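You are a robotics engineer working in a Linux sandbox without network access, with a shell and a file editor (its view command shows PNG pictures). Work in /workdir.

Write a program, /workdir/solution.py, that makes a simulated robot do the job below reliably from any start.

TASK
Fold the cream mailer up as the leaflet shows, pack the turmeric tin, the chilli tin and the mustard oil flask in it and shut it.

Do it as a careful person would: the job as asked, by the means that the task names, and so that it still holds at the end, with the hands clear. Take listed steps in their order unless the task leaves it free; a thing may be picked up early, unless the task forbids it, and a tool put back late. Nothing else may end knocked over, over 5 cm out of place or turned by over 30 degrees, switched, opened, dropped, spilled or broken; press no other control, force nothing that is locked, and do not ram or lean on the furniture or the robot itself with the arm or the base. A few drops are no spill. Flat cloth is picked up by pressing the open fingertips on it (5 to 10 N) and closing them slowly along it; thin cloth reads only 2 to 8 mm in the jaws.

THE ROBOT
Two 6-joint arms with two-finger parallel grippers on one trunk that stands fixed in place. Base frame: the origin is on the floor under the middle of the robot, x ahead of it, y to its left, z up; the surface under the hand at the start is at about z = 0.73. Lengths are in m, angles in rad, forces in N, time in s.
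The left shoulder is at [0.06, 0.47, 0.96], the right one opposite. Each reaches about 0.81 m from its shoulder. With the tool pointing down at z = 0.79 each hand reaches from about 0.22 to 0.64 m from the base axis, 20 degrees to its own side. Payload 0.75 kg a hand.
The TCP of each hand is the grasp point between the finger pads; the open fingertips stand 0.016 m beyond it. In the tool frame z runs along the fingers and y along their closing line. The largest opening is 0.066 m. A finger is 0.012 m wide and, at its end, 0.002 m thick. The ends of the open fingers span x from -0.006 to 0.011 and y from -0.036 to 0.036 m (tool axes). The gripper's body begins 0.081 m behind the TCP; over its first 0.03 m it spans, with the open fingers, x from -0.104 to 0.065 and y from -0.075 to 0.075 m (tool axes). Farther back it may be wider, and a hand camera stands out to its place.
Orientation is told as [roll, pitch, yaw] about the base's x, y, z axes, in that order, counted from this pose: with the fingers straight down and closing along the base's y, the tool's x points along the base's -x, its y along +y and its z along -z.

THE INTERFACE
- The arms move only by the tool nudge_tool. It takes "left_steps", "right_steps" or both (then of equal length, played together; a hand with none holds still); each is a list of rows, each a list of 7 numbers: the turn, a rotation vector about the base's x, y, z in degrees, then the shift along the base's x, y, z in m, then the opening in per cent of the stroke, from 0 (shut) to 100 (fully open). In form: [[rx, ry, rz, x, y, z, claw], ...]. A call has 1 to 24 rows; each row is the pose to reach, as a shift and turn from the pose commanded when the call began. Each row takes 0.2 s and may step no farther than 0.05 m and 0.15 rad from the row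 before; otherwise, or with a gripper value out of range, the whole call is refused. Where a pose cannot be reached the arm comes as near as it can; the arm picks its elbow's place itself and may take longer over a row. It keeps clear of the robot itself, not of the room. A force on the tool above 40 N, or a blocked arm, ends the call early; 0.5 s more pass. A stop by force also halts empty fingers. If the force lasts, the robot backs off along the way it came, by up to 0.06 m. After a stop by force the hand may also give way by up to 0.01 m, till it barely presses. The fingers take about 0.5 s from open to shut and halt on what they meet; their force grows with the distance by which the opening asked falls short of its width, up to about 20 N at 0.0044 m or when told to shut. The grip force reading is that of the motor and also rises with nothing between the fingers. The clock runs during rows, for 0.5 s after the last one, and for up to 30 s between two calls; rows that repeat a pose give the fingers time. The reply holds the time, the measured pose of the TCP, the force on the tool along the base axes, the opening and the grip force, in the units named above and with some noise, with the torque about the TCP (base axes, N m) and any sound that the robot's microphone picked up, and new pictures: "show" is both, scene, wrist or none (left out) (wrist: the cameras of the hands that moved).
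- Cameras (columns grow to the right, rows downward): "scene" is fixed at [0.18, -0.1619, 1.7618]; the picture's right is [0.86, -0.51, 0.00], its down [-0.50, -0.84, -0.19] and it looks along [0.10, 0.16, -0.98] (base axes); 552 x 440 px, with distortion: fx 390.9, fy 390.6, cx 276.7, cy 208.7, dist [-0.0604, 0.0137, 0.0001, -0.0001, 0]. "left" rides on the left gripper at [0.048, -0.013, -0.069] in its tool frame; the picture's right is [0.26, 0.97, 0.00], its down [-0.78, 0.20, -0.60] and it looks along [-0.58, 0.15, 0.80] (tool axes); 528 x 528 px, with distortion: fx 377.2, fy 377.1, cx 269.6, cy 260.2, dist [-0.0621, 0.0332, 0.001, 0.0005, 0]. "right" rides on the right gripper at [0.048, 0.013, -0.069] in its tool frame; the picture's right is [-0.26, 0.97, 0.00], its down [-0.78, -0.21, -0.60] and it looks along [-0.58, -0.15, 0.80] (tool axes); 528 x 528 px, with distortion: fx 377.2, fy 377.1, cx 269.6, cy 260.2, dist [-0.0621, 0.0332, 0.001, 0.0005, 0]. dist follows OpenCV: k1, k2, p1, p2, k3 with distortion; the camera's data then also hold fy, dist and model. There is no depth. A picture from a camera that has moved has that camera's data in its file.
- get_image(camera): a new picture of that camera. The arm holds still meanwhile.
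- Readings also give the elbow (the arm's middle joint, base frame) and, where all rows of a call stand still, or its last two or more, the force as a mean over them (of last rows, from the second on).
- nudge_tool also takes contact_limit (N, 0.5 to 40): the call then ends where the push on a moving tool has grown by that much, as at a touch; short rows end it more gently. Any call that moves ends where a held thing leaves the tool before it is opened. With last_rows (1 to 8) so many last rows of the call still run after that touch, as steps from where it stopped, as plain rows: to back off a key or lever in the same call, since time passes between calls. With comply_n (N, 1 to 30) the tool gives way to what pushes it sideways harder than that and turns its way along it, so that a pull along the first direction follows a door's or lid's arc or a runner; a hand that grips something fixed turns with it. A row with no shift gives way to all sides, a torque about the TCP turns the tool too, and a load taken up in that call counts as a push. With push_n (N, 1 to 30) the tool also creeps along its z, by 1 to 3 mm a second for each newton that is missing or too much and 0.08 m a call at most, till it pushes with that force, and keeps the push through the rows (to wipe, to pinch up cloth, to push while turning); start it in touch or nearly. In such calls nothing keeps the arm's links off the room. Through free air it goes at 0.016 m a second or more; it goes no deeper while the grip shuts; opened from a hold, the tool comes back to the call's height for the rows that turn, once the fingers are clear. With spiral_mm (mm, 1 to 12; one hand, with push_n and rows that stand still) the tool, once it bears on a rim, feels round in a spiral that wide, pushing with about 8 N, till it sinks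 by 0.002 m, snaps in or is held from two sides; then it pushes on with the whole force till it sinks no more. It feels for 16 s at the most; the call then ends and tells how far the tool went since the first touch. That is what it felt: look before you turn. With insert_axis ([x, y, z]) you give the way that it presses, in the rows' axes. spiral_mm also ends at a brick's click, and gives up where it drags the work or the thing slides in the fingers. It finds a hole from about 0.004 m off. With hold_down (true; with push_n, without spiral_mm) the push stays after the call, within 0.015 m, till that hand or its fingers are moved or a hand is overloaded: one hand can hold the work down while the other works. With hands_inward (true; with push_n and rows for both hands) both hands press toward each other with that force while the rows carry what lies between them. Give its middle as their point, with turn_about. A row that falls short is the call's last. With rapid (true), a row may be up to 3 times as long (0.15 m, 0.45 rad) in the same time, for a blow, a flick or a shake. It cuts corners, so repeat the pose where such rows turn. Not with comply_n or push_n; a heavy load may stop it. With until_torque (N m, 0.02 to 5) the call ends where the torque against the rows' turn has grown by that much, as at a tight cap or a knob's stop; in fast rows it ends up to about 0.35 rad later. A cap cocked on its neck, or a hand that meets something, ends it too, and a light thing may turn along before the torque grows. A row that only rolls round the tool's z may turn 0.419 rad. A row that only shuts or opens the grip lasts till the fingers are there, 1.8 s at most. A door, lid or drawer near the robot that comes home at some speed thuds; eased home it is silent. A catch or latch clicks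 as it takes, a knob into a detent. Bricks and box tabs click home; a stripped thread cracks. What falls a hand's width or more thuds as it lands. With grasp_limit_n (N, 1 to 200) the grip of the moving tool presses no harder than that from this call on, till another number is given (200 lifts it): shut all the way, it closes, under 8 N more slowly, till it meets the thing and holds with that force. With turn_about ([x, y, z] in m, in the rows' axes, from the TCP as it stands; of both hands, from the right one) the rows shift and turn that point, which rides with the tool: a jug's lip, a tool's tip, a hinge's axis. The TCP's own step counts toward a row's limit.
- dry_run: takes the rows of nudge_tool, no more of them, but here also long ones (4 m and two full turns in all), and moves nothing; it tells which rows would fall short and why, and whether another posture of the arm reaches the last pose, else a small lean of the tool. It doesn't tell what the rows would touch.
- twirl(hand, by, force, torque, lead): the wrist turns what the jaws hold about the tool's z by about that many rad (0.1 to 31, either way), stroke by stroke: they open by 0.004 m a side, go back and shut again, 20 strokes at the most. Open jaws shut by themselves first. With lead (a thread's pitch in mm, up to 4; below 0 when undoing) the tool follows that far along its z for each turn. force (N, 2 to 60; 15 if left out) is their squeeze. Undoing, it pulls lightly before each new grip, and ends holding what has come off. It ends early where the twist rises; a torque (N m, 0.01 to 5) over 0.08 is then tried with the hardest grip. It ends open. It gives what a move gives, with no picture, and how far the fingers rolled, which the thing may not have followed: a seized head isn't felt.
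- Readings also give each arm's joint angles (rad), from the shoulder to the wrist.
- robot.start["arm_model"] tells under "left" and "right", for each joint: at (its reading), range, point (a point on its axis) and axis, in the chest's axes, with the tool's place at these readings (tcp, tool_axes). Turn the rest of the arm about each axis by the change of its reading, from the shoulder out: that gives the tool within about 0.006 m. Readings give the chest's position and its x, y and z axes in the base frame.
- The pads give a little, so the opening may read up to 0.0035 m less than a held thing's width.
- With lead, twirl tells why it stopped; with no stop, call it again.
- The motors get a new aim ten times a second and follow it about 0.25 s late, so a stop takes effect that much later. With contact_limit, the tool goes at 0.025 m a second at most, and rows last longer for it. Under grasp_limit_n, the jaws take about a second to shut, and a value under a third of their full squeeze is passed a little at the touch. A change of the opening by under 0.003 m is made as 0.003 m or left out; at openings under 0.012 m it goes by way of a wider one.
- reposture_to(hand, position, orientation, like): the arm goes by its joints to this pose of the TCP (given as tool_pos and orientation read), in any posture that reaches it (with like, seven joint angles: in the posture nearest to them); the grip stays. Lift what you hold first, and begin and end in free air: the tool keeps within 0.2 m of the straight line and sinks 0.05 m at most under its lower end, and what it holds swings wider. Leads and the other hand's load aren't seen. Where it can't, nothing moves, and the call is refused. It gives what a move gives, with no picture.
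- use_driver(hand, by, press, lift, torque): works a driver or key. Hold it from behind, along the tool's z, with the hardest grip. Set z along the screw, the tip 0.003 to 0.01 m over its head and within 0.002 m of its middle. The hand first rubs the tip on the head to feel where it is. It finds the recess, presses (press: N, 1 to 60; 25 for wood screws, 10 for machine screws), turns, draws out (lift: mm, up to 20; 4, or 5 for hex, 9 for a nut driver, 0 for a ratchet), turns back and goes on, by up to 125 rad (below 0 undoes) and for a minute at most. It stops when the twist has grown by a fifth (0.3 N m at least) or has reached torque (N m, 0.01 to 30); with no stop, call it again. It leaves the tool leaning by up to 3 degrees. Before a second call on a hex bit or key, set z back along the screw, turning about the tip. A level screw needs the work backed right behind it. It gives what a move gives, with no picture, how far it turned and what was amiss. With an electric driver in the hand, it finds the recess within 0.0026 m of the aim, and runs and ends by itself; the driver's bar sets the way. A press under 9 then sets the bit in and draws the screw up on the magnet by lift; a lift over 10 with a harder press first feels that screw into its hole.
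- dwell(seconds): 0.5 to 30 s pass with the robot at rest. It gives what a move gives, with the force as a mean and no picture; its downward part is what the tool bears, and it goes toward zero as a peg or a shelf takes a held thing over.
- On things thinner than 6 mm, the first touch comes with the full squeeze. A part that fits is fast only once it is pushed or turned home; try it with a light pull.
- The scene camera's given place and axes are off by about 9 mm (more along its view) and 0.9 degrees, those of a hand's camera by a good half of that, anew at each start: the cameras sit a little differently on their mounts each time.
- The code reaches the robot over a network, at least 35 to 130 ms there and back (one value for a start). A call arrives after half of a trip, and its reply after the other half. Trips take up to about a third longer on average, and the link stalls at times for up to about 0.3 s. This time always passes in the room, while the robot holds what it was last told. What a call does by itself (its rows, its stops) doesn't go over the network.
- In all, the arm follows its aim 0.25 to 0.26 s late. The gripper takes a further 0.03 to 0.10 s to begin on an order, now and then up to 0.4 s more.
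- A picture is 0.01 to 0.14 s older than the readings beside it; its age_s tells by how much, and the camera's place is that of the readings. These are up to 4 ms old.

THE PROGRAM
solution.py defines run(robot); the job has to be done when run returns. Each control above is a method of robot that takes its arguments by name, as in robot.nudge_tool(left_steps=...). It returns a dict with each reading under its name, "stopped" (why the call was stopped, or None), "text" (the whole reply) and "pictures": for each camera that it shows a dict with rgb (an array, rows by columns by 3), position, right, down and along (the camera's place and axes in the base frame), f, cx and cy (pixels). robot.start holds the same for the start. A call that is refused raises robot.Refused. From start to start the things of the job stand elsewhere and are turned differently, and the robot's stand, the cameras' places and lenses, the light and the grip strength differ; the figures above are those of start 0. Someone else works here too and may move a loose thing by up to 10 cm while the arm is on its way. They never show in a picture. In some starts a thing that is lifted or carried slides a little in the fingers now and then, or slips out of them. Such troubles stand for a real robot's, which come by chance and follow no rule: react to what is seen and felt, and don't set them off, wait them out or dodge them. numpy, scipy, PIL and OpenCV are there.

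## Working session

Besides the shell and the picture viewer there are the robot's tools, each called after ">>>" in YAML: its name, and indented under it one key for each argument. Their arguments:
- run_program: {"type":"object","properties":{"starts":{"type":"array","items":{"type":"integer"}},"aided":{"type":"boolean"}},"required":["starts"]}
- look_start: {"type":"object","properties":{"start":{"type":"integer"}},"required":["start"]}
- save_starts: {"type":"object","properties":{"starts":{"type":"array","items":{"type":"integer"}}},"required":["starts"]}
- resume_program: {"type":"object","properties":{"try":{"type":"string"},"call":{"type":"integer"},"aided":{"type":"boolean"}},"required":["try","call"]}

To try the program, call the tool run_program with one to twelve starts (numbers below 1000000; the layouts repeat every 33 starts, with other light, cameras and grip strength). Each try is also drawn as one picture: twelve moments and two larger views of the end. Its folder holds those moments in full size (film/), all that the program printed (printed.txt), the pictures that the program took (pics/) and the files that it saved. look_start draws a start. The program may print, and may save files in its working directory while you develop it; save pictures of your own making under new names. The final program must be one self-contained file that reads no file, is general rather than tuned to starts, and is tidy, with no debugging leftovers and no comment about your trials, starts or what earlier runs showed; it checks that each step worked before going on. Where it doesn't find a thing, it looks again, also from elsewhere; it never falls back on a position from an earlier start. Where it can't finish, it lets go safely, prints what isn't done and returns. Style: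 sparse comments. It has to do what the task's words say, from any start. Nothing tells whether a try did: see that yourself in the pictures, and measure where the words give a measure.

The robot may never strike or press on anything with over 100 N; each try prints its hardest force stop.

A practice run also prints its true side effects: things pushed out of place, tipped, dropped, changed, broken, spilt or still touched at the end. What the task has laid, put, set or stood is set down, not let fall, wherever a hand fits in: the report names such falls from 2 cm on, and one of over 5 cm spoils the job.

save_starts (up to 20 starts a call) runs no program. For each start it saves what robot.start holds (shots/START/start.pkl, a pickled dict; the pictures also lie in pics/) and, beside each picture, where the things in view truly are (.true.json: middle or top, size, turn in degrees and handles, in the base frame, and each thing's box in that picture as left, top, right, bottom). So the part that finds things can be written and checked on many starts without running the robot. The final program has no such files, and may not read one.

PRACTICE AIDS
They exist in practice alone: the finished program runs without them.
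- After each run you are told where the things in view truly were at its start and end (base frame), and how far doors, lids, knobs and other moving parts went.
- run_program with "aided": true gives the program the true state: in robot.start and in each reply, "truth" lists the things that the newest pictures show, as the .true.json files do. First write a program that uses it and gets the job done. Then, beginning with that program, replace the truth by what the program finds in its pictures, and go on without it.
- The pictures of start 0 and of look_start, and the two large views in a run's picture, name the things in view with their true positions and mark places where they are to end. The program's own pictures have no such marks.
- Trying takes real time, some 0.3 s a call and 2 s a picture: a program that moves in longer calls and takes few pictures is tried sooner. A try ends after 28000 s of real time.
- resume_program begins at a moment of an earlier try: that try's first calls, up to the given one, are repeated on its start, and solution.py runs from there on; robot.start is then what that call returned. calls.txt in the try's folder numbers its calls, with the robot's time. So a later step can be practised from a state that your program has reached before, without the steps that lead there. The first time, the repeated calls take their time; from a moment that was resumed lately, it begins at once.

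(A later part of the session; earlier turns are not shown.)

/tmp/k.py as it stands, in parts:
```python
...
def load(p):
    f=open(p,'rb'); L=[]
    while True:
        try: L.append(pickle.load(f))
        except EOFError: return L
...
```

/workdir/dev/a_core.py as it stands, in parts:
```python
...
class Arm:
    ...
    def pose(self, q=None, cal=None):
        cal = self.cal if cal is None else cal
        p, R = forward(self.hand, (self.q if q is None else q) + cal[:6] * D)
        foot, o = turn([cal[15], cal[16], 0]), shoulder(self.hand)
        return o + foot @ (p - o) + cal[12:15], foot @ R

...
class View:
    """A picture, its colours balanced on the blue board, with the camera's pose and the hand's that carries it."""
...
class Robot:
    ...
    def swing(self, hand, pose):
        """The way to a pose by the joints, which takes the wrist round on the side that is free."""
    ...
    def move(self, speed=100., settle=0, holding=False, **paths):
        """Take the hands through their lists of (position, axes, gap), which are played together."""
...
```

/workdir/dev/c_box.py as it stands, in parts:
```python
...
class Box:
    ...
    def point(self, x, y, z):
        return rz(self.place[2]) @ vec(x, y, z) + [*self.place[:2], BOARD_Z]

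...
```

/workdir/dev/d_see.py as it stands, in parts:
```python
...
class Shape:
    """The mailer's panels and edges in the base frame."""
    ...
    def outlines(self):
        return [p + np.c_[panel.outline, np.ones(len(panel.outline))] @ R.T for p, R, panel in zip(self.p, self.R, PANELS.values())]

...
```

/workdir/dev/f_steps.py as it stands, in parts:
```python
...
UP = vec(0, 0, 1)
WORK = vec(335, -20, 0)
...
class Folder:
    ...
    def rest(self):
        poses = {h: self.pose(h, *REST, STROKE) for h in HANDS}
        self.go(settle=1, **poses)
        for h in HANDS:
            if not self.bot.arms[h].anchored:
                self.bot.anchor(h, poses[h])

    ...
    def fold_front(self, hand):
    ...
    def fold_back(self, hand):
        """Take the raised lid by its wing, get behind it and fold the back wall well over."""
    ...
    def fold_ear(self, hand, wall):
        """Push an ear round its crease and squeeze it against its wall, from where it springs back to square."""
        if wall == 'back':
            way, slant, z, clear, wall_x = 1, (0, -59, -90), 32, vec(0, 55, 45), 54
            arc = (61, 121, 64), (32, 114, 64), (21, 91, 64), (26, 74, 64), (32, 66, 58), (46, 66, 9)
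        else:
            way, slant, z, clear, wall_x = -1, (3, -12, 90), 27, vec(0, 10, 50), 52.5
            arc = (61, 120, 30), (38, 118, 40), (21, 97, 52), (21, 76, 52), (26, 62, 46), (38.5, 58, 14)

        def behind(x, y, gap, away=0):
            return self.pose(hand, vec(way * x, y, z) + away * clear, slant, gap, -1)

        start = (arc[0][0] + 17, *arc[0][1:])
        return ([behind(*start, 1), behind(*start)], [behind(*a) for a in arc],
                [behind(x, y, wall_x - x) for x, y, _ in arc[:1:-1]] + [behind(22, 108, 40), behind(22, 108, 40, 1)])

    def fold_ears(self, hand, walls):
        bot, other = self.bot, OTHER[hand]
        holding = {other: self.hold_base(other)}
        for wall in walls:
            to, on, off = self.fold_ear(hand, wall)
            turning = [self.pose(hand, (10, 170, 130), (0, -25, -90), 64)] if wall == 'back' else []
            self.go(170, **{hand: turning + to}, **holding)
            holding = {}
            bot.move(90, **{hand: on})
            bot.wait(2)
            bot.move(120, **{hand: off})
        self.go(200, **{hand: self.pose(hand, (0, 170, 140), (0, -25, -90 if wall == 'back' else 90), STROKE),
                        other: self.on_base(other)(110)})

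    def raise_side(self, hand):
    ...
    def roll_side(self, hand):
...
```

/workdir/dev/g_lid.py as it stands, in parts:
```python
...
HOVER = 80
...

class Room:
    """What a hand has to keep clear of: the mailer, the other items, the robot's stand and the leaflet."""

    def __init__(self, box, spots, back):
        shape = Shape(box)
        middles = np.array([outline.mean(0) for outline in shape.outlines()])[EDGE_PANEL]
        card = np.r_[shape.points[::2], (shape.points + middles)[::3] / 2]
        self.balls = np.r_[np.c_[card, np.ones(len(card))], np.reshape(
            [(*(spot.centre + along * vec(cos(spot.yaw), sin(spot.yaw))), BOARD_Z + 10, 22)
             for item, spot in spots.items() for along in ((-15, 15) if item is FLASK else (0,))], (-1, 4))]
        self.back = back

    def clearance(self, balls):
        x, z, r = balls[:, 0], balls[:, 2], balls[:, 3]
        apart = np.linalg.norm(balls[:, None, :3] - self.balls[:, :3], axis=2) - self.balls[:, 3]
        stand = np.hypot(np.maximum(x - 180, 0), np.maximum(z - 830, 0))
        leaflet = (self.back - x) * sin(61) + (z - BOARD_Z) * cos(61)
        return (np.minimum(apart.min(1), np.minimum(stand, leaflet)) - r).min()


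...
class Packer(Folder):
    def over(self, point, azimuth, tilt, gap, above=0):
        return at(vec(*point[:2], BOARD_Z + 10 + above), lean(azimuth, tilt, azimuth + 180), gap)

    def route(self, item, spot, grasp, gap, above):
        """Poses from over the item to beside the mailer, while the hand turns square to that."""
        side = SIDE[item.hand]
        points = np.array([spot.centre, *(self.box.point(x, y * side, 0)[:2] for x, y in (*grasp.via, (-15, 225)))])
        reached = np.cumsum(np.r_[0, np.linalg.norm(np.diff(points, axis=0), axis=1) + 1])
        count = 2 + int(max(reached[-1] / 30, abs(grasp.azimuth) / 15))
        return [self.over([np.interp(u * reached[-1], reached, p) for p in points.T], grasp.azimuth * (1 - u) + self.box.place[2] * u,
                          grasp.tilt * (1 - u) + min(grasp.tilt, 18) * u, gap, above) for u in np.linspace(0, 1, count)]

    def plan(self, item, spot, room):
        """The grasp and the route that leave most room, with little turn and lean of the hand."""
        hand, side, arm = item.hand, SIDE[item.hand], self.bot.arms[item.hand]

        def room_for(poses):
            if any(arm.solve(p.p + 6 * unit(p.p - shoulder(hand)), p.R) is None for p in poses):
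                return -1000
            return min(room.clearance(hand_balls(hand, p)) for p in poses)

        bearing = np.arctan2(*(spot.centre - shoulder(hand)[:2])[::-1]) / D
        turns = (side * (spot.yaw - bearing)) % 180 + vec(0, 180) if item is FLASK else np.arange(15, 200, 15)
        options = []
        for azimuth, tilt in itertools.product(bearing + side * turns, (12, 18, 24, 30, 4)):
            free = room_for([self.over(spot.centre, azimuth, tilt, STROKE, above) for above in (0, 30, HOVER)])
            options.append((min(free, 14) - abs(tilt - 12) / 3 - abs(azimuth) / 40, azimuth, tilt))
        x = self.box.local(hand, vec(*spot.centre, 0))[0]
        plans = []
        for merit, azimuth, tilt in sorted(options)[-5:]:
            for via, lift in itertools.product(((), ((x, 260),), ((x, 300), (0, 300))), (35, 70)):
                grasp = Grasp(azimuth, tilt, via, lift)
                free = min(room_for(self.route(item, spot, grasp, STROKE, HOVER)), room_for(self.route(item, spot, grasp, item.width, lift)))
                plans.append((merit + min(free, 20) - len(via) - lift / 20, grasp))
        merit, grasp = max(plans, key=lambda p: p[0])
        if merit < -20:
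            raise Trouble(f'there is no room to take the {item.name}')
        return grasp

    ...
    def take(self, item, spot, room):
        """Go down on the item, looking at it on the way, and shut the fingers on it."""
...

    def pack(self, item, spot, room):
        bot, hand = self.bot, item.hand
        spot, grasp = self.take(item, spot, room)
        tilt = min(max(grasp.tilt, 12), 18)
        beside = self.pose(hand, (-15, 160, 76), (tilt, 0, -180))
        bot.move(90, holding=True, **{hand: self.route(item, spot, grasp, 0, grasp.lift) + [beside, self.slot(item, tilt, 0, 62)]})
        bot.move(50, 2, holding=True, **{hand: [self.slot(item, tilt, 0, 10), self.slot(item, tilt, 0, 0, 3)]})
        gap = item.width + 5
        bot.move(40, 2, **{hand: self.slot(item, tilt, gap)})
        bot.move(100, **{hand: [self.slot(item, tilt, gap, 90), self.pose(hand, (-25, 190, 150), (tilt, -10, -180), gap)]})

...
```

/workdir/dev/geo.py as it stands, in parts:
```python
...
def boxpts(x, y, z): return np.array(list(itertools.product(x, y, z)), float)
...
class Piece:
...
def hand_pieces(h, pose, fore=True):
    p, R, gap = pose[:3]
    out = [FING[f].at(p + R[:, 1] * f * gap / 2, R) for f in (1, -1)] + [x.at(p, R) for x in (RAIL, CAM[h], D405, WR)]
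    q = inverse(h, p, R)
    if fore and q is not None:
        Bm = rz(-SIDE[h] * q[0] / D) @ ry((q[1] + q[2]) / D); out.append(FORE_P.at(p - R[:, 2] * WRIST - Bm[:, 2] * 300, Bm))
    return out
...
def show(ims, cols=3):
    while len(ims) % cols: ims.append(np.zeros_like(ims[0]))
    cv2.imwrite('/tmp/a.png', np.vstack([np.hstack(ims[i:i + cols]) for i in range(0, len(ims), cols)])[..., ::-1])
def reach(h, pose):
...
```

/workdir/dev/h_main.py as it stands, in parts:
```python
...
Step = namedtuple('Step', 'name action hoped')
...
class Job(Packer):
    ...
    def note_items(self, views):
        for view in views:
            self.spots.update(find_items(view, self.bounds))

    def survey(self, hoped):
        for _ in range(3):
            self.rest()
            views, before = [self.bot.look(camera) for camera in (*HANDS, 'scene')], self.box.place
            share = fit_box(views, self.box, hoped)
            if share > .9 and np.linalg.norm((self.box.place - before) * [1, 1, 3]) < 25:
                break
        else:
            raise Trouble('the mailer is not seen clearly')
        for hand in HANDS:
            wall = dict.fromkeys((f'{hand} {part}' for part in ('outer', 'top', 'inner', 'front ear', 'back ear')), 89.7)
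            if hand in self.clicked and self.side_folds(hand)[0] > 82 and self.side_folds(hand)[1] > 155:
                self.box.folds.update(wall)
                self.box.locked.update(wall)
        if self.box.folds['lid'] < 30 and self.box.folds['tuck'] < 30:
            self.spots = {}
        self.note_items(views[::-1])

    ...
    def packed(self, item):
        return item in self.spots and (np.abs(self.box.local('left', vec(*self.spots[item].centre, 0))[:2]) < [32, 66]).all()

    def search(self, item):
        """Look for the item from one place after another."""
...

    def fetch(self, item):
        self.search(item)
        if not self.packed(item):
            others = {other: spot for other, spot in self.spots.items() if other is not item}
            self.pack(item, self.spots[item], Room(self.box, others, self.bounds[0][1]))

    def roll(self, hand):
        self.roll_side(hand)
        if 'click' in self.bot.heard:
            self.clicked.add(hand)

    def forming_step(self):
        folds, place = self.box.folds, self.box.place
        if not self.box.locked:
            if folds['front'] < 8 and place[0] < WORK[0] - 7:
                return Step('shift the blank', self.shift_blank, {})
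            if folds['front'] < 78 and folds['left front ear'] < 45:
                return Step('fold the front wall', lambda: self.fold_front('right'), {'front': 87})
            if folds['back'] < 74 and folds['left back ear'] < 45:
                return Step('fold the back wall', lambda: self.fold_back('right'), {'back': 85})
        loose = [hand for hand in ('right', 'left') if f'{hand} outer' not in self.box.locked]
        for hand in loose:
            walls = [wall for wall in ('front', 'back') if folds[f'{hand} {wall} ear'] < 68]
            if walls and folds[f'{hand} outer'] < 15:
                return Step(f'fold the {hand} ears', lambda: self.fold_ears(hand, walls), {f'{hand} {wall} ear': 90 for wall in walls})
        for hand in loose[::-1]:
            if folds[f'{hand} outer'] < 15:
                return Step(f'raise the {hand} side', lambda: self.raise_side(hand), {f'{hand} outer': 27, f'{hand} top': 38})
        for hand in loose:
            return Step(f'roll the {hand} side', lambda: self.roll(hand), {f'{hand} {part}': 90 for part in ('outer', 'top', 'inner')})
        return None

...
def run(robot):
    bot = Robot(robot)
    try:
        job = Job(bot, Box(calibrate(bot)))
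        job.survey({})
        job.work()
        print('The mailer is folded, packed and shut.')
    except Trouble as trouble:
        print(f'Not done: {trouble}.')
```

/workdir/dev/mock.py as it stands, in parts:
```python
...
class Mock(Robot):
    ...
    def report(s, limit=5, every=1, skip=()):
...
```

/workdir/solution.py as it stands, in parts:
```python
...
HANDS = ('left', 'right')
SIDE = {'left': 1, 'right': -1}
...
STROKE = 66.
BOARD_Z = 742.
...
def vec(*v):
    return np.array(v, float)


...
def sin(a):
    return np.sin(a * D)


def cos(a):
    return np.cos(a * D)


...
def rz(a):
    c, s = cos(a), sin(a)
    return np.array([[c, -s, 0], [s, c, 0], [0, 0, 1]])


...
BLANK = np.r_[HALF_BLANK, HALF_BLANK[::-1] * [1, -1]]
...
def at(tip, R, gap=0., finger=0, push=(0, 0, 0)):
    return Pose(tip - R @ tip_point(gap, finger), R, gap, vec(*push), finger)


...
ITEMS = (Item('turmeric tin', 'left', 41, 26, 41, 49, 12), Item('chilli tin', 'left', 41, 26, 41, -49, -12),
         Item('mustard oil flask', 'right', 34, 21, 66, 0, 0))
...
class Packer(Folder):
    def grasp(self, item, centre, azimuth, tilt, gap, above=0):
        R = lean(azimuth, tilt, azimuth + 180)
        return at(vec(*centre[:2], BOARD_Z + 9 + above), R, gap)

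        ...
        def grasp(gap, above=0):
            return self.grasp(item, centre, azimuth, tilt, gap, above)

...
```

```bash
cd /workdir; python3 - <<'E'
import pickle, json
L=pickle.load(open('dev/layouts.pkl','rb')); print(type(L), list(L.items())[:2] if isinstance(L,dict) else L[:2])
print(json.dumps(json.load(open('shots/0/pics/000_scene.true.json')))[:2500])
E
cat /tmp/i3.py
```

```text
<class 'dict'> [(0, {'m': array([348., -20.]), 't': [-11, 299], 'c': [120, 303], 'f': [34, -323], 'fy': 34.0}), (1, {'m': array([348., -20.]), 't': [-12, 266], 'c': [180, 293], 'f': [57, -370], 'fy': 63.0})]
{"time_s": 0.0, "things": [{"name": "cream mailer", "centre": [0.348, -0.02, 0.743], "size": [0.181, 0.102, 0.002], "yaw": -90.0, "tilt": 0, "foot_top_z": [0.742, 0.744], "box": [271, 163, 332, 239]}, {"name": "turmeric tin", "centre": [0.337, 0.279, 0.755], "size": [0.041, 0.041, 0.026], "yaw": 24.0, "tilt": 0, "foot_top_z": [0.742, 0.768], "box": [239, 103, 253, 119]}, {"name": "cream mailer inside", "top": [0.352, -0.02, 0.744], "size": [0.142, 0.076], "yaw": -90.0}, {"name": "chilli tin", "centre": [0.468, 0.283, 0.755], "size": [0.041, 0.041, 0.026], "yaw": 62.0, "tilt": 0, "foot_top_z": [0.742, 0.768], "box": [280, 78, 293, 96]}, {"name": "mustard oil flask", "centre": [0.382, -0.343, 0.752], "size": [0.066, 0.034, 0.021], "yaw": 34.0, "tilt": 0, "foot_top_z": [0.742, 0.763], "box": [373, 286, 393, 314]}, {"name": "cream mailer left inner wall", "centre": [0.348, 0.153, 0.743], "handles": [[0.348, 0.171, 0.743]], "moves": "turns", "axis": [1.0, 0.0, 0.0], "pivot": [0.348, 0.128, 0.743], "now": -0.0, "shut_open": [90.0, 0.0], "box": [253, 132, 292, 164]}, {"name": "cream mailer left wall top", "centre": [0.348, 0.125, 0.743], "moves": "turns", "axis": [1.0, 0.0, 0.0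], "pivot": [0.348, 0.123, 0.743], "now": -0.0, "shut_open": [90.0, 0.0], "box": [262, 147, 293, 165]}, {"name": "cream mailer left outer wall", "centre": [0.348, 0.097, 0.743], "moves": "turns", "axis": [1.0, 0.0, 0.0], "pivot": [0.348, 0.071, 0.743], "now": 0.0, "shut_open": [90.0, 0.0], "box": [261, 148, 303, 181]}, {"name": "cream mailer right outer wall", "centre": [0.348, -0.137, 0.743], "moves": "turns", "axis": [-1.0, 0.0, 0.0], "pivot": [0.348, -0.111, 0.743], "now": 0.0, "shut_open": [90.0, 0.0], "box": [307, 231, 321, 257]}, {"name": "cream mailer left front ear", "centre": [0.273, 0.09, 0.743], "handles": [[0.277, 0.107, 0.743]], "moves": "turns", "axis": [1.0, 0.0, 0.0], "pivot": [0.271, 0.068, 0.743], "now": -0.0, "shut_open": [90.0, 0.0], "box": [252, 169, 270, 191]}, {"name": "cream mailer right wall top", "centre": [0.348, -0.165, 0.743], "moves": "turns", "axis": [-1.0, 0.0, 0.0], "pivot": [0.348, -0.163, 0.743], "now": -0.0, "shut_open": [90.0, 0.0]}, {"name": "cream mailer right front ear", "centre": [0.273, -0.13, 0.743], "handles": [[0.276, -0.147, 0.743]], "moves": "turns", "axis": [-1.0, 0.0, 0.0], "pivot": [0.27, -0.108, 0.743], "now": -0.0, "shut_open": [90.0, 0.0], "box": [290, 239, 314, 260]}, {"name": "cream mailer right inner wall", "centre": [0.348, -0.193, 0.
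for f in ('lib','sets'): exec(open(f'/workdir/dev/{f}.py').read())
import json,time
B=((180,760),(-640,520))
for n in range(33):
    st=pickle.load(open(f'/workdir/shots/{n}/start.pkl','rb')); T={}; out=[]
    for f in glob.glob(f'/workdir/shots/{n}/pics/*.true.json'):
        tr=json.load(open(f)); tr=tr if isinstance(tr,list) else tr['things']
        for x in tr: T[x['name']]=x
    place=vec(*(1000*vec(*T['cream mailer']['centre'][:2])),0)
    for c in ('scene','left','right'):
        pic=st['pictures'][c]; v=View(pic,given_pose(pic)); s=locate_camera(v,place,60)
        if s is not None: v.pose=s[0]
        t0=time.time(); F=find_items(v,B)
        out.append(c[0].upper()+('' if s is not None else '?')+': '+' '.join(f"{it.name[0]}{np.linalg.norm(sp.centre-1000*vec(*T[it.name]['centre'][:2])):.0f}"+(f"/{(sp.yaw-T[it.name]['yaw']+180)%360-180:.0f}" if it is FLASK else '')+f'({sp.quality:.1f})' for it,sp in F.items()))
    print(n,' | '.join(out))
print(time.time()-t0)
for n,fs,p,fo in triples('0[45][09]*'):
    out=[]
    for f in fs:
        v=load_view(f); T=v.d['truth']; F=find_items(v,B)
        out.append(' '.join(f"{it.name[0]}{(sp.centre-1000*vec(*T[it.name]['centre'][:2])-[-2.3,1.3]).round(1) if it.name in T else '??'}"+(f"/{(sp.yaw-T[it.name]['yaw']+180)%360-180:.0f}" if it is FLASK and it.name in T else '')+f'({sp.quality:.1f})' for it,sp in F.items()))
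    print(n,' | '.join(out))
```

```bash
cd /workdir; cat > /tmp/m2.py <<'E'
for f in ('lib','geo','mock'): exec(open(f'/workdir/dev/{f}.py').read())
import time
TRAY=dict(FW=89,BW=89,LFE=90,RFE=90,LBE=90,RBE=90,LOW=90,LWT=90,LIW=90,ROW=90,RWT=90,RIW=90)
L=pickle.load(open('/workdir/dev/layouts.pkl','rb'))
def piece(it,sp):
    V=cyl(20.5,0,26) if it is not FLASK else boxpts((-33,33),(-17,17),(0,21))
    return Piece('item',V).at(vec(*sp.centre,BOARD_Z),rz(sp.yaw))
for n in eval(sys.argv[1]):
    l=L[n]; m=l['m']; place=WORK if np.linalg.norm(m-WORK[:2])>24 and not abs(m[1]+20)<24 else vec(335,m[1],0)
    box=mk(place,**TRAY); F=Job(Mock(box),box); B=F.bot; F.bounds=((180,m[0]+290),F.bounds[1])
    F.rest(); B.log=[]
    spots={TURMERIC:Spot(m+l['t'],0,1),CHILLI:Spot(m+l['c'],0,1),FLASK:Spot(m+l['f'],l['fy'],1)}
    F.spots=spots
    EASEL=Piece('easel',np.array([(m[0]+292+d,y,BOARD_Z+z) for y in (-200+m[1],200+m[1]) for d,z in ((0,0),(100,180),(100,0))]),10).at(np.zeros(3),np.eye(3))
    for it in ITEMS:
        find_items=lambda v,b:{it:spots[it]}
        B.look=lambda c:None
        _pl=Packer.plan
        def plan(s,*a):
            t=time.time(); g=_pl(s,*a); print(n,it.name[:4],spots[it].centre,'az %.0f tilt %d'%g[:2],np.round(g.via).tolist(),g.lift,'%.1fs'%(time.time()-t)); return g
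        F.plan=lambda *a:plan(F,*a)
        _mv=Mock.move
        def mv(*a,**k):
            _mv(B,*a,**k)
            for arm in B.arms.values():
                if arm.gap<5: arm.gap=it.width-1.5
        B.move=mv
        try: F.fetch(it)
        except Trouble as t: print(n,it.name,'TROUBLE',t)
        F.rest()
        B.log=[(a,{h:(p._replace(gap=it.width) if p.gap<5 else p) for h,p in b.items()},c,d,e) for a,b,c,d,e in B.log]
        B.items=[piece(o,s) for o,s in spots.items() if o is not it]+[EASEL]
        B.report(4,2,('left inner','right inner','left top','right top','front','back'))
        spots[it]=Spot(box.point(0,it.slot,0)[:2],0,1)
E
(python3 /tmp/m2.py "range(0,16)" > /tmp/o1.txt 2>&1 &) ; timeout 560 python3 /tmp/m2.py "range(16,33)" > /tmp/o2.txt 2>&1; sleep 5; cat /tmp/o1.txt | grep -v "^time" | cut -c1-170 | head -150
```

```text
0 turm [337. 279.] az -5 tilt 12 [] 35 0.1s
0 chil [468. 283.] az 5 tilt 12 [] 35 0.2s
0 must [ 382. -343.] az -146 tilt 12 [] 35 0.3s
29 mv (3) q5 0.80 q6 1.90 3 R:f+1/item@2; 3 R:f-1/item@2
1 turm [336. 246.] az 6 tilt 12 [] 35 0.1s
1 chil [528. 273.] az 7 tilt 12 [] 35 0.2s
1 must [ 405. -390.] az -117 tilt 12 [] 35 0.2s
29 mv (3) q5 0.80 q6 1.90 3 R:f+1/item@2; 3 R:f-1/item@2
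2 turm [434. 138.] az 3 tilt 4 [[99.0, 260.0]] 70 0.3s
5 mv (4) q5 0.89 q6 2.29 4 L:rail/left wing@2
2 chil [636. 179.] az 3 tilt 18 [[301.0, 260.0]] 35 0.3s
2 must [ 446. -383.] az -20 tilt 12 [] 35 0.2s
29 mv (3) q5 0.80 q6 1.90 3 R:f+1/item@2; 3 R:f-1/item@2
3 turm [313. 175.] az -34 tilt 12 [] 35 0.2s
3 chilli tin TROUBLE there is no room to take the chilli tin
3 must [ 437. -322.] az -148 tilt 12 [] 70 0.3s
20 mv (3) q5 0.80 q6 1.90 3 R:f+1/item@2; 3 R:f-1/item@2
4 turm [368. 266.] az -4 tilt 12 [] 35 0.2s
4 chil [484. 131.] az -24 tilt 12 [[149.0, 260.0]] 35 0.3s
4 must [ 370. -327.] az 8 tilt 12 [] 35 0.1s
29 mv (3) q5 0.80 q6 1.90 3 R:f+1/item@2; 3 R:f-1/item@2
5 turm [362. 224.] az 6 tilt 12 [] 35 0.2s
5 chil [478.  59.] az -15 tilt 12 [[143.0, 260.0]] 70 0.3s
14 mv (3) q5 0.89 q6 2.52 -2 L:d405/left wing@2; -1 L:d405/lid@2; 2 L:d405/tuck@2
15 mv (4) q5 0.89 q6 2.51 -14 L:d405/left wing@2; -2 L:d405/lid@2; 2 L:d405/tuck@0
16 mv (4) q5 0.89 q6 2.50 -12 L:d405/left wing@0; -2 L:d405/lid@0
17 mv (44) q5 0.69 q6 2.61 -15 L:d405/left wing@0; -2 L:d405/lid@0; 2 L:d405/tuck@0
5 must [ 427. -501.] az -35 tilt 12 [] 35 0.3s
29 mv (3) q5 0.80 q6 1.90 3 R:f+1/item@2; 3 R:f-1/item@2
6 turm [483. 236.] az 1 tilt 12 [] 35 0.2s
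6 chil [591. 256.] az -7 tilt 12 [] 35 0.3s
6 must [ 441. -300.] az -21 tilt 12 [] 35 0.2s
29 mv (3) q5 0.80 q6 1.90 3 R:f+1/item@2; 3 R:f-1/item@2
7 turm [463. 267.] az 3 tilt 12 [] 35 0.2s
7 chil [616. 228.] az 6 tilt 12 [] 35 0.3s
7 must [ 430. -362.] az -60 tilt 12 [] 35 0.2s
29 mv (3) q5 0.80 q6 1.90 3 R:f+1/item@2; 3 R:f-1/item@2
8 turm [346. 185.] az 0 tilt 12 [] 35 0.2s
8 chil [490. 113.] az -25 tilt 12 [[155.0, 260.0]] 35 0.3s
8 must [ 388. -370.] az -95 tilt 12 [] 35 0.2s
29 mv (3) q5 0.80 q6 1.90 3 R:f+1/item@2; 3 R:f-1/item@2
9 turm [379. 365.] az -3 tilt 12 [] 35 0.2s
5 mv (4) q5 0.29 q6 2.69 
6 mv (4) q5 0.29 q6 2.63 
9 chil [509. 301.] az -6 tilt 12 [] 35 0.3s
9 must [ 349. -306.] az -27 tilt 12 [] 35 0.1s
29 mv (3) q5 0.80 q6 1.90 3 R:f+1/item@2; 3 R:f-1/item@2
10 turm [292. 270.] az 49 tilt 12 [] 35 0.2s
10 chil [451. 197.] az -20 tilt 12 [] 35 0.2s
10 must [ 439. -200.] az -169 tilt 12 [[104.0, 300.0], [0.0, 300.0]] 35 0.3s
29 mv (3) q5 0.80 q6 1.90 3 R:f+1/item@2; 3 R:f-1/item@2
11 turm [287. 242.] az 60 tilt 12 [] 35 0.2s
11 chil [461. 164.] az 8 tilt 12 [[126.0, 260.0]] 35 0.2s
11 must [ 352. -388.] az -15 tilt 12 [] 35 0.2s
25 mv (4) q5 0.29 q6 2.23 
26 mv (4) q5 0.29 q6 2.10 
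29 mv (3) q5 0.80 q6 1.90 3 R:f+1/item@2; 3 R:f-1/item@2
12 turm [402. 213.] az -7 tilt 12 [] 35 0.2s
12 chil [559. 230.] az 4 tilt 12 [] 35 0.3s
12 must [ 467. -211.] az -217 tilt 12 [[132.0, 300.0], [0.0, 300.0]] 35 0.3s
29 mv (3) q5 0.80 q6 1.90 3 R:f+1/item@2; 3 R:f-1/item@2
13 turm [326. 190.] az 14 tilt 12 [] 35 0.1s
13 chil [552. 222.] az 3 tilt 12 [] 35 0.2s
13 must [ 353. -387.] az -80 tilt 12 [] 35 0.2s
29 mv (3) q5 0.80 q6 1.90 3 R:f+1/item@2; 3 R:f-1/item@2
14 turm [417. 192.] az -23 tilt 12 [] 35 0.2s
14 chil [571.  42.] az -25 tilt 24 [[236.0, 260.0]] 35 0.2s
14 must [ 432. -386.] az -90 tilt 12 [] 35 0.2s
29 mv (3) q5 0.80 q6 1.90 3 R:f+1/item@2; 3 R:f-1/item@2
15 turm [281. 216.] az 56 tilt 12 [] 35 0.2s
15 chil [560. 167.] az -1 tilt 12 [[225.0, 260.0]] 35 0.3s
15 must [ 339. -318.] az -142 tilt 12 [] 35 0.3s
29 mv (3) q5 0.80 q6 1.90 3 R:f+1/item@2; 3 R:f-1/item@2
```

```bash
cd /workdir; cat /tmp/o2.txt | grep -v "^time" | grep -v "3 R:f+1/item@2" | cut -c1-170 | head -150; python3 - <<'E'
import pickle
L=pickle.load(open('/workdir/dev/layouts.pkl','rb'))
for n in (3,4,5,8,11,14,22,29): print(n,L[n])
E
```

```text
16 turm [355. 231.] az 6 tilt 12 [] 35 0.2s
16 chil [569. 162.] az -1 tilt 12 [[234.0, 260.0]] 35 0.3s
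16 must [ 350. -264.] az -26 tilt 12 [] 35 0.1s
17 turm [383. 180.] az -12 tilt 12 [] 35 0.2s
17 chil [572. 164.] az -1 tilt 12 [[237.0, 260.0]] 35 0.3s
17 must [ 464. -419.] az -33 tilt 12 [] 35 0.2s
18 turm [443. 262.] az 1 tilt 12 [] 35 0.2s
18 chil [558. 252.] az 6 tilt 12 [] 35 0.3s
18 must [ 387. -313.] az -52 tilt 12 [] 35 0.2s
19 turm [327. 237.] az 4 tilt 12 [] 35 0.1s
19 chil [511. 304.] az -5 tilt 12 [] 35 0.2s
19 must [ 349. -338.] az -7 tilt 12 [] 35 0.2s
20 turm [398. 351.] az -4 tilt 12 [] 35 0.2s
20 chil [577. 271.] az -6 tilt 12 [] 35 0.3s
20 must [ 456. -320.] az -134 tilt 12 [] 70 0.3s
21 turm [395. 227.] az -6 tilt 12 [] 35 0.2s
21 chil [472. 128.] az -10 tilt 12 [[137.0, 260.0]] 35 0.3s
21 must [ 460. -362.] az -123 tilt 12 [] 35 0.2s
22 turm [279. 313.] az 69 tilt 12 [] 35 0.2s
22 chil [448. 179.] az 8 tilt 12 [[113.0, 260.0]] 35 0.2s
22 must [ 357. -210.] az 18 tilt 12 [] 35 0.1s
23 turm [367. 297.] az 1 tilt 12 [] 35 0.2s
23 chil [498. 328.] az -3 tilt 12 [] 35 0.3s
23 must [ 481. -376.] az -100 tilt 12 [] 35 0.2s
24 turm [389. 236.] az -5 tilt 12 [] 35 0.2s
24 chil [540. 188.] az -0 tilt 12 [[205.0, 260.0]] 35 0.3s
24 must [ 464. -353.] az -59 tilt 12 [] 35 0.2s
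25 turm [336. 342.] az 5 tilt 12 [] 35 0.2s
5 mv (4) q5 0.29 q6 2.25 
6 mv (4) q5 0.29 q6 2.12 
25 chil [527. 176.] az -2 tilt 12 [[192.0, 260.0]] 35 0.3s
25 must [ 332. -258.] az -314 tilt 12 [] 70 0.3s
22 mv (82) q5 0.58 q6 2.93 
23 mv (1) q5 0.58 q6 2.93 
24 mv (3) q5 0.42 q6 2.92 
25 mv (4) q5 0.30 q6 2.90 
26 mv (4) q5 0.30 q6 2.87 
27 mv (101) q5 0.36 q6 2.92 
26 turm [356. 309.] az 1 tilt 12 [] 35 0.2s
26 chil [560. 258.] az 7 tilt 12 [] 35 0.3s
26 must [ 345. -383.] az -101 tilt 12 [] 35 0.2s
27 turm [393. 322.] az 6 tilt 12 [] 35 0.2s
27 chil [507. 146.] az -6 tilt 12 [[172.0, 260.0]] 35 0.3s
27 must [ 460. -275.] az -24 tilt 12 [] 35 0.2s
28 turm [299. 200.] az 42 tilt 12 [] 35 0.2s
28 chil [465. 185.] az -5 tilt 12 [[130.0, 260.0]] 35 0.2s
28 must [ 320. -296.] az 10 tilt 4 [] 35 0.2s
29 turm [281. 173.] az 67 tilt 12 [] 35 0.2s
29 chil [421. 242.] az -2 tilt 12 [] 35 0.2s
29 must [ 417. -298.] az -99 tilt 12 [] 70 0.2s
30 turm [368. 302.] az 1 tilt 12 [] 35 0.2s
30 chil [535. 209.] az 1 tilt 12 [] 35 0.2s
30 must [ 394. -360.] az -34 tilt 12 [] 35 0.2s
31 turm [339. 274.] az -5 tilt 12 [] 35 0.1s
31 chil [475. 281.] az 6 tilt 12 [] 35 0.2s
31 must [ 496. -344.] az -1 tilt 12 [] 35 0.2s
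32 turm [435. 328.] az -6 tilt 12 [] 35 0.2s
32 chil [570. 148.] az -2 tilt 12 [[235.0, 260.0]] 35 0.3s
32 must [ 459. -332.] az -117 tilt 12 [] 35 0.2s
3 {'m': array([298., -70.]), 't': [15, 245], 'c': [114, 190], 'f': [139, -252], 'fy': -148.0}
4 {'m': array([298., -70.]), 't': [70, 336], 'c': [186, 201], 'f': [72, -257], 'fy': 8.0}
5 {'m': array([ 348., -120.]), 't': [14, 344], 'c': [130, 179], 'f': [79, -381], 'fy': 145.0}
8 {'m': array([348., -70.]), 't': [-2, 255], 'c': [142, 183], 'f': [40, -300], 'fy': -95.0}
11 {'m': array([298., -20.]), 't': [-11, 262], 'c': [163, 184], 'f': [54, -368], 'fy': -15.0}
14 {'m': array([ 398., -120.]), 't': [19, 312], 'c': [173, 162], 'f': [34, -266], 'fy': 90.0}
22 {'m': array([248., -20.]), 't': [31, 333], 'c': [200, 199], 'f': [109, -190], 'fy': -162.0}
29 {'m': array([298., -70.]), 't': [-17, 243], 'c': [123, 312], 'f': [119, -228], 'fy': -99.0}
```

```bash
cd /workdir; python3 - <<'E'
import re
s=open('dev/g_lid.py').read()
s=s.replace("grasp.tilt * (1 - u) + min(grasp.tilt, 18) * u, gap, above)","grasp.tilt * (1 - u) + np.clip(grasp.tilt, 12, 18) * u, gap, above)")
s=s.replace("(12, 18, 24, 30, 4)):","(12, 18, 24, 30, 4, -4, -12)):")
s=s.replace("tilt = min(max(grasp.tilt, 12), 18)","tilt = np.clip(grasp.tilt, 12, 18)")
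open('dev/g_lid.py','w').write(s)
E
timeout 560 python3 /tmp/m2.py "(3,5,14,25)" 2>&1 | grep -v "^time" | grep -v "3 R:f+1/item@2" | cut -c1-170
cat > /tmp/m3.py <<'E'
for f in ('lib','geo','mock'): exec(open(f'/workdir/dev/{f}.py').read())
# swept low volume of the hands during forming: min height over (x,y) in box frame
box=mk((335,-20,0)); F=Job(Mock(box),box); B=F.bot
H=np.full((120,160),200.)
def do(name,f,**after):
    f()
    for k,v in after.items(): box.folds[SHORT[k]]=v
    F.rest()
    for _,poses,*_ in B.log:
        for h,p in poses.items():
            for pc in hand_pieces(h,p):
                P=pc.P-box.point(0,0,0); P=P[P[:,2]<60]
                i=((P[:,0]+200)/5).astype(int); j=((P[:,1]+400)/5).astype(int); ok=(i>=0)&(i<120)&(j>=0)&(j<160)
                np.minimum.at(H,(i[ok],j[ok]),P[ok,2])
    B.log=[]
do('rest',lambda:0)
do('front',lambda:F.fold_front('right'),FW=87)
do('back',lambda:F.fold_back('right'),BW=85)
for h in ('right','left'): Hh=h[0].upper(); do('ears',lambda:F.fold_ears(h,('front','back')),**{Hh+'FE':90,Hh+'BE':92})
for h in HANDS: Hh=h[0].upper(); do('raise',lambda:F.raise_side(h),**{Hh+'OW':27,Hh+'WT':38})
for h in ('right','left'): Hh=h[0].upper(); do('roll',lambda:F.roll_side(h),**{Hh+'OW':90,Hh+'WT':90,Hh+'IW':90})
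im=np.zeros((120,160,3),np.uint8)+255; im[H<45]=(200,200,255); im[H<32]=(0,0,255)
im=cv2.resize(im,None,fx=5,fy=5,interpolation=cv2.INTER_NEAREST)
cv2.polylines(im,[(BLANK[:,::-1]+[400,200]).astype(np.int32)],True,(0,0,0))
L=pickle.load(open('/workdir/dev/layouts.pkl','rb'))
for n,l in L.items():
    d=l['m']-[335,l['m'][1]] if not 328<l['m'][0]<335 else 0
    for k in 'tcf':
        c=l[k]+d; c=(int(c[1]+400),int(c[0]+200))
        if k=='f': cv2.polylines(im,[cv2.boxPoints((c,(66,34),90-l['fy'])).astype(np.int32)],True,(0,140,0))
        else: cv2.circle(im,c,20,(255,0,0))
        cv2.putText(im,str(n),(c[0]-8,c[1]+4),0,.4,(0,0,0))
cv2.imwrite('/tmp/a.png',im)
E
python3 /tmp/m3.py | grep -v JUMP
```

```text
3 turm [313. 175.] az -34 tilt 12 [] 35 0.2s
3 chil [412. 120.] az 15 tilt -12 [[77.0, 260.0]] 70 0.2s
15 mv (4) q5 0.89 q6 2.25 1 L:d405/left wing@3
16 mv (4) q5 0.89 q6 2.25 1 L:d405/left wing@0
3 must [ 437. -322.] az -148 tilt 12 [] 70 0.3s
5 turm [362. 224.] az 6 tilt 12 [] 35 0.2s
5 chil [478.  59.] az 150 tilt -4 [[143.0, 260.0]] 35 0.3s
5 must [ 427. -501.] az -35 tilt 12 [] 35 0.3s
14 turm [417. 192.] az -23 tilt 12 [] 35 0.2s
14 chil [571.  42.] az -25 tilt 24 [[236.0, 260.0]] 35 0.2s
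14 must [ 432. -386.] az -90 tilt 12 [] 35 0.2s
25 turm [336. 342.] az 5 tilt 12 [] 35 0.2s
5 mv (4) q5 0.29 q6 2.25 
6 mv (4) q5 0.29 q6 2.12 
25 chil [527. 176.] az -2 tilt 12 [[192.0, 260.0]] 35 0.3s
25 must [ 332. -258.] az -134 tilt -4 [] 35 0.4s
```

View /tmp/a.png

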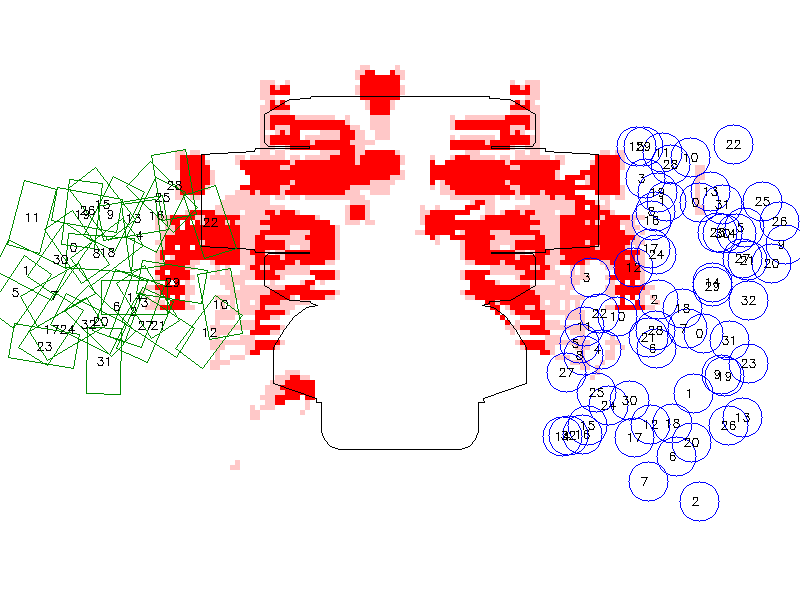

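```bash
cd /workdir; cat > /tmp/m4.py <<'E'
for f in ('lib','geo','mock'): exec(open(f'/workdir/dev/{f}.py').read())
box=mk((335,-20,0)); F=Job(Mock(box),box); B=F.bot
def do(name,f,**after):
    f()
    for k,v in after.items(): box.folds[SHORT[k]]=v
    F.rest(); W={}
    for n,poses,_,_,tag in B.log:
        for h,p in poses.items():
            for pc in hand_pieces(h,p):
                P=pc.P-box.point(0,0,0); P=P[(P[:,2]<45)&(np.abs(P[:,1])>160)]
                if len(P):
                    k=P[:,2].argmin(); key=(n,tag,h,pc.name)
                    if key not in W or P[k,2]<W[key][2]: W[key]=P[k]
    for k,v in W.items(): print(name,k,v.round(0))
    B.log=[]
do('rest',lambda:0)
do('front',lambda:F.fold_front('right'),FW=87)
do('back',lambda:F.fold_back('right'),BW=85)
for h in ('left',): Hh=h[0].upper(); do('ears',lambda:F.fold_ears(h,('front','back')),**{Hh+'FE':90,Hh+'BE':92})
for h in ('left',): Hh=h[0].upper(); do('raise',lambda:F.raise_side(h),**{Hh+'OW':27,Hh+'WT':38})
for h in ('left',): Hh=h[0].upper(); do('roll',lambda:F.roll_side(h),**{Hh+'OW':90,Hh+'WT':90,Hh+'IW':90})
E
python3 /tmp/m4.py | grep -v JUMP; ls runs/043_start0 runs/043_start0/film
```

```text
front (2, 'fold_front', 'left', 'd405') [ 47. 179.  39.]
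front (3, 'bite', 'left', 'd405') [ 47. 179.  27.]
front (4, 'bite', 'left', 'd405') [ 47. 179.  27.]
front (5, 'bite', 'left', 'd405') [ 47. 179.  27.]
front (6, 'let_go', 'left', 'd405') [ 47. 179.  27.]
front (7, 'bite', 'left', 'd405') [ 47. 179.  27.]
front (8, 'bite', 'left', 'd405') [ 47. 179.  27.]
front (9, 'bite', 'left', 'd405') [ 47. 179.  27.]
front (10, 'fold_front', 'left', 'd405') [ 47. 179.  27.]
front (11, 'fold_front', 'left', 'd405') [ 47. 179.  27.]
back (15, 'crease_back', 'left', 'd405') [142. 215.  36.]
back (16, 'crease_back', 'left', 'd405') [142. 215.  36.]
back (17, 'crease_back', 'left', 'd405') [142. 215.  36.]
back (17, 'crease_back', 'left', 'f+1') [-15. 160.   1.]
back (17, 'crease_back', 'left', 'f-1') [ -9. 160.   1.]
back (18, 'crease_back', 'left', 'f+1') [-15. 160.   1.]
back (18, 'crease_back', 'left', 'f-1') [ -9. 160.   1.]
back (18, 'crease_back', 'left', 'd405') [ 10. 300.  40.]
back (19, 'fold_back', 'left', 'f+1') [-15. 160.   1.]
back (19, 'fold_back', 'left', 'f-1') [ -9. 160.   1.]
back (19, 'fold_back', 'left', 'd405') [ 10. 300.  40.]
back (19, 'fold_back', 'right', 'rail') [ 267. -165.   43.]
back (20, 'fold_back', 'left', 'f+1') [-15. 160.   1.]
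back (20, 'fold_back', 'left', 'f-1') [ -9. 160.   1.]
back (20, 'fold_back', 'left', 'd405') [ 10. 300.  40.]
back (21, 'fold_back', 'left', 'f+1') [-15. 160.   1.]
back (21, 'fold_back', 'left', 'f-1') [ -9. 160.   1.]
back (21, 'fold_back', 'left', 'd405') [ 10. 300.  40.]
back (22, 'fold_back', 'left', 'f+1') [-15. 160.   1.]
back (22, 'fold_back', 'left', 'f-1') [ -9. 160.   1.]
back (22, 'fold_back', 'left', 'd405') [ 10. 300.  40.]
back (23, 'fold_back', 'left', 'f+1') [-15. 160.   1.]
back (23, 'fold_back', 'left', 'f-1') [ -9. 160.   1.]
back (23, 'fold_back', 'left', 'd405') [ 10. 300.  40.]
back (24, 'fold_back', 'left', 'f+1') [-15. 160.  16.]
back (24, 'fold_back', 'left', 'f-1') [ -9. 160.  16.]
ears (29, 'fold_ears', 'left', 'cam') [ 85. 223.  20.]
ears (29, 'fold_ears', 'left', 'f+1') [143. 160.  35.]
ears (29, 'fold_ears', 'left', 'f-1') [ 76. 160.  35.]
ears (30, 'fold_ears', 'left', 'f+1') [126. 160.  35.]
ears (30, 'fold_ears', 'left', 'f-1') [ 59. 160.  35.]
ears (30, 'fold_ears', 'left', 'cam') [ 68. 223.  20.]
ears (31, 'fold_ears', 'left', 'cam') [ 25. 168.  20.]
ears (31, 'fold_ears', 'left', 'f+1') [ 64. 160.  37.]
ears (31, 'fold_ears', 'left', 'f-1') [ 20. 160.  37.]
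raise (34, 'raise_side', 'left', 'f-1') [-29. 207.  40.]
raise (35, 'bite', 'left', 'f-1') [-29. 206.  -0.]
raise (36, 'bite', 'left', 'f-1') [-29. 200.  -0.]
raise (37, 'bite', 'left', 'f-1') [-29. 200.   1.]
raise (38, 'let_go', 'left', 'f-1') [-29. 212.  15.]
raise (39, 'bite', 'left', 'f-1') [-29. 206.  -0.]
raise (40, 'bite', 'left', 'f-1') [-29. 200.  -0.]
raise (41, 'bite', 'left', 'f-1') [-29. 200.   1.]
raise (44, 'raise_side', 'left', 'f-1') [-39. 160.  41.]
runs/043_start0:
calls.txt
ck_d.pkl
ck_e.pkl
ck_f.pkl
film
film.png
joints.pkl
pics
printed.txt
solution.py
views

runs/043_start0/film:
00_125s.png
01_140s.png
02_183s.png
03_199s.png
04_207s.png
05_212s.png
06_222s.png
07_238s.png
08_258s.png
09_262s.png
10_268s.png
11_280s.png
```

```bash
cd /workdir; python3 - <<'E'
s=open('dev/f_steps.py').read()
old=s[s.index("        if wall == 'back':\n            way, slant"):s.index("    def fold_ears")]
new='''        if wall == 'back':
            way, pitch, spin, z, clear, wall_x = 1, 0, -90, 32, vec(0, 55, 45), 54
            arc = (61, 121, 64, 48), (32, 114, 64, 48), (21, 91, 64, 51), (26, 74, 64, 57), (32, 66, 58, 59), (46, 66, 9, 59)
        else:
            way, pitch, spin, z, clear, wall_x = -1, 3, 90, 27, vec(0, 10, 50), 52.5
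            arc = (61, 120, 30, 12), (38, 118, 40, 12), (21, 97, 52, 12), (21, 76, 52, 12), (26, 62, 46, 12), (38.5, 58, 14, 12)

        def behind(x, y, gap, tilt, away=0):
            return self.pose(hand, vec(way * x, y, z) + away * clear, (pitch, -tilt, spin), gap, -1)

        start, end = (arc[0][0] + 17, *arc[0][1:]), (22, 108, 40, arc[0][3])
        return ([behind(*start, 1), behind(*start)], [behind(*a) for a in arc],
                [behind(x, y, wall_x - x, tilt) for x, y, _, tilt in arc[:1:-1]] + [behind(*end), behind(*end, 1)])

'''
s=s.replace(old,new); open('dev/f_steps.py','w').write(s)

s=open('dev/g_lid.py').read()
old=s[s.index("class Room:"):s.index("    def clearance")]
new='''def item_balls(item, spot):
    ends = (-15, 15) if item is FLASK else (0,)
    return np.array([(*(spot.centre + along * vec(cos(spot.yaw), sin(spot.yaw))), BOARD_Z + 10, 22) for along in ends])


class Room:
    """What a hand has to keep clear of: the mailer, the other items, the robot's stand and the leaflet."""

    def __init__(self, box, spots, back):
        shape = Shape(box)
        middles = np.array([outline.mean(0) for outline in shape.outlines()])[EDGE_PANEL]
        card = np.r_[shape.points[::2], (shape.points + middles)[::3] / 2]
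        self.balls = np.vstack([np.c_[card, np.ones(len(card))], *(item_balls(*found) for found in spots.items())])
        self.back = back

'''
s=s.replace(old,new)
s=s.replace('''    def pack(self, item, spot, room):''','''    def set_down(self, item, spot, room, target):
        """Take the item and set it down at the target, which is also turned as that says."""
        bot, hand = self.bot, item.hand
        spot, grasp = self.take(item, spot, room)

        def there(gap, above=0):
            return self.over(target.centre, target.yaw, grasp.tilt, gap, above)

        bot.move(70, holding=True, **{hand: self.over(spot.centre, grasp.azimuth, grasp.tilt, 0, 45)})
        bot.move(90, holding=True, **{hand: bot.swing(hand, there(0, 45))})
        bot.move(50, 2, holding=True, **{hand: [there(0, 8), there(0)._replace(push=-3 * UP)]})
        bot.move(40, 2, **{hand: there(STROKE)})
        bot.move(100, **{hand: there(STROKE, HOVER)})

    def pack(self, item, spot, room):''')
open('dev/g_lid.py','w').write(s)

s=open('dev/h_main.py').read()
s=s.replace('''        if self.box.folds['lid'] < 30 and self.box.folds['tuck'] < 30:
            self.spots = {}
''','')
old=s[s.index("    def fetch(self, item):"):s.index("    def roll(self")]
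new='''    def room(self):
        return Room(self.box, self.spots, self.bounds[0][1])

    def fetch(self, item):
        self.search(item)
        if not self.packed(item):
            self.pack(item, self.spots.pop(item), self.room())

    def margin(self, item, spot):
        """How far the item lies from where the mailer will be folded and packed."""
        y = self.box.place[1]
        low, high = vec(WORK[0] - 55, min(y - 213, WORK[1] - 160)), vec(WORK[0] + 95, max(y + 213, WORK[1] + 160))
        balls = item_balls(item, spot)
        return (np.linalg.norm(balls[:, :2] - np.clip(balls[:, :2], low, high), axis=1) - balls[:, 3]).min()

    def set_aside(self, item):
        spot, side = self.spots.pop(item), SIDE[item.hand]
        room = self.room()

        def merit(target):
            apart = room.clearance(item_balls(item, target))
            return min(self.margin(item, target), 35) + min(apart, 60) - np.linalg.norm(target.centre - spot.centre) / 20

        targets = [Spot(vec(x, self.box.place[1] + y * side), 20 * side, 0) for x in range(360, 461, 25) for y in range(260, 341, 20)]
        self.set_down(item, spot, room, max(targets, key=merit))

'''
s=s.replace(old,new)
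s=s.replace('''        if not self.box.locked:
            if folds['front'] < 8 and''','''        if folds['front'] < 8:
            for item in ITEMS:
                if item not in self.spots:
                    return Step(f'find the {item.name}', lambda: self.search(item), {})
                if self.margin(item, self.spots[item]) < 0:
                    return Step(f'set the {item.name} aside', lambda: self.set_aside(item), {})
        if not self.box.locked:
            if folds['front'] < 8 and''')
s=s.replace('''        job.survey({})
''','''        job.note_items([View(robot.start['pictures']['scene'], bot.scene_pose)])
        job.survey({})
''')
open('dev/h_main.py','w').write(s)
E
python3 /tmp/m4.py | grep ears; python3 /tmp/m1.py "(335,-20,0)" 2>&1 | grep -A8 "== ears" | grep -v JUMP | cut -c1-250 | head -30
```

```text
ears (29, 'fold_ears', 'left', 'f+1') [157. 160.  42.]
ears (29, 'fold_ears', 'left', 'f-1') [ 63. 160.  42.]
ears (29, 'fold_ears', 'left', 'cam') [ 85. 223.  40.]
ears (30, 'fold_ears', 'left', 'f+1') [140. 160.  42.]
ears (30, 'fold_ears', 'left', 'f-1') [ 46. 160.  42.]
ears (30, 'fold_ears', 'left', 'cam') [ 36. 168.  20.]
ears (31, 'fold_ears', 'left', 'cam') [ 25. 168.  20.]
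== ears
26 fold_ears (16) q5 0.41 q6 2.49 2 L:f+1/front@15; 6 L:f+1/left front ear@15
27 fold_ears (8) q5 0.43 q6 2.48 -1 R:f-1/front@7; 2 L:f+1/front@0; 6 L:f+1/left front ear@0
28 fold_ears (8) q5 0.50 q6 2.48 -1 R:f-1/front@0; 2 L:f+1/front@0; 6 L:f+1/left front ear@0
29 fold_ears (31) q5 0.63 q6 2.42 2 L:f+1/front@0; 6 L:f+1/left front ear@0
30 fold_ears (10) q5 0.65 q6 2.56 -2 R:f-1/right wing@9; -1 R:f-1/lid@9; -0 R:f-1/back@9; 0 R:rail/right wing@8; 2 L:f+1/front@0; 6 L:f+1/left front ear@0
31 fold_ears (8) q5 0.65 q6 2.56 -3 R:f-1/right wing@2; -2 R:f-1/lid@0; -2 R:f-1/back@0; 0 R:rail/right wing@0; 2 L:f+1/front@0; 6 L:f+1/left front ear@0
time 113.3 calls 33
--
== ears
34 fold_ears (16) q5 0.48 q6 2.57 2 R:f-1/front@15; 5 R:f-1/right front ear@15; 5 R:f+1/right front ear@15
35 fold_ears (8) q5 0.49 q6 2.55 -1 L:f+1/front@7; 2 R:f-1/front@0; 5 R:f-1/right front ear@0; 5 R:f+1/right front ear@0
36 fold_ears (8) q5 0.56 q6 2.55 -1 L:f+1/front@0; 2 R:f-1/front@0; 5 R:f-1/right front ear@0; 5 R:f+1/right front ear@0
37 fold_ears (31) q5 0.58 q6 2.33 2 R:f-1/front@0; 5 R:f-1/right front ear@0; 5 R:f+1/right front ear@0
38 fold_ears (10) q5 0.58 q6 2.49 -2 L:f+1/left wing@9; -1 L:f+1/lid@9; -0 L:f+1/back@9; 0 L:rail/left wing@8; 2 R:f-1/front@0; 5 R:f-1/right front ear@0; 5 R:f+1/right front ear@0
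39 fold_ears (8) q5 0.58 q6 2.49 -3 L:f+1/left wing@2; -2 L:f+1/lid@0; -2 L:f+1/back@0; 0 L:rail/left wing@0; 2 R:f-1/front@0; 5 R:f-1/right front ear@0; 5 R:f+1/right front ear@0
time 145.5 calls 41
== raise
```

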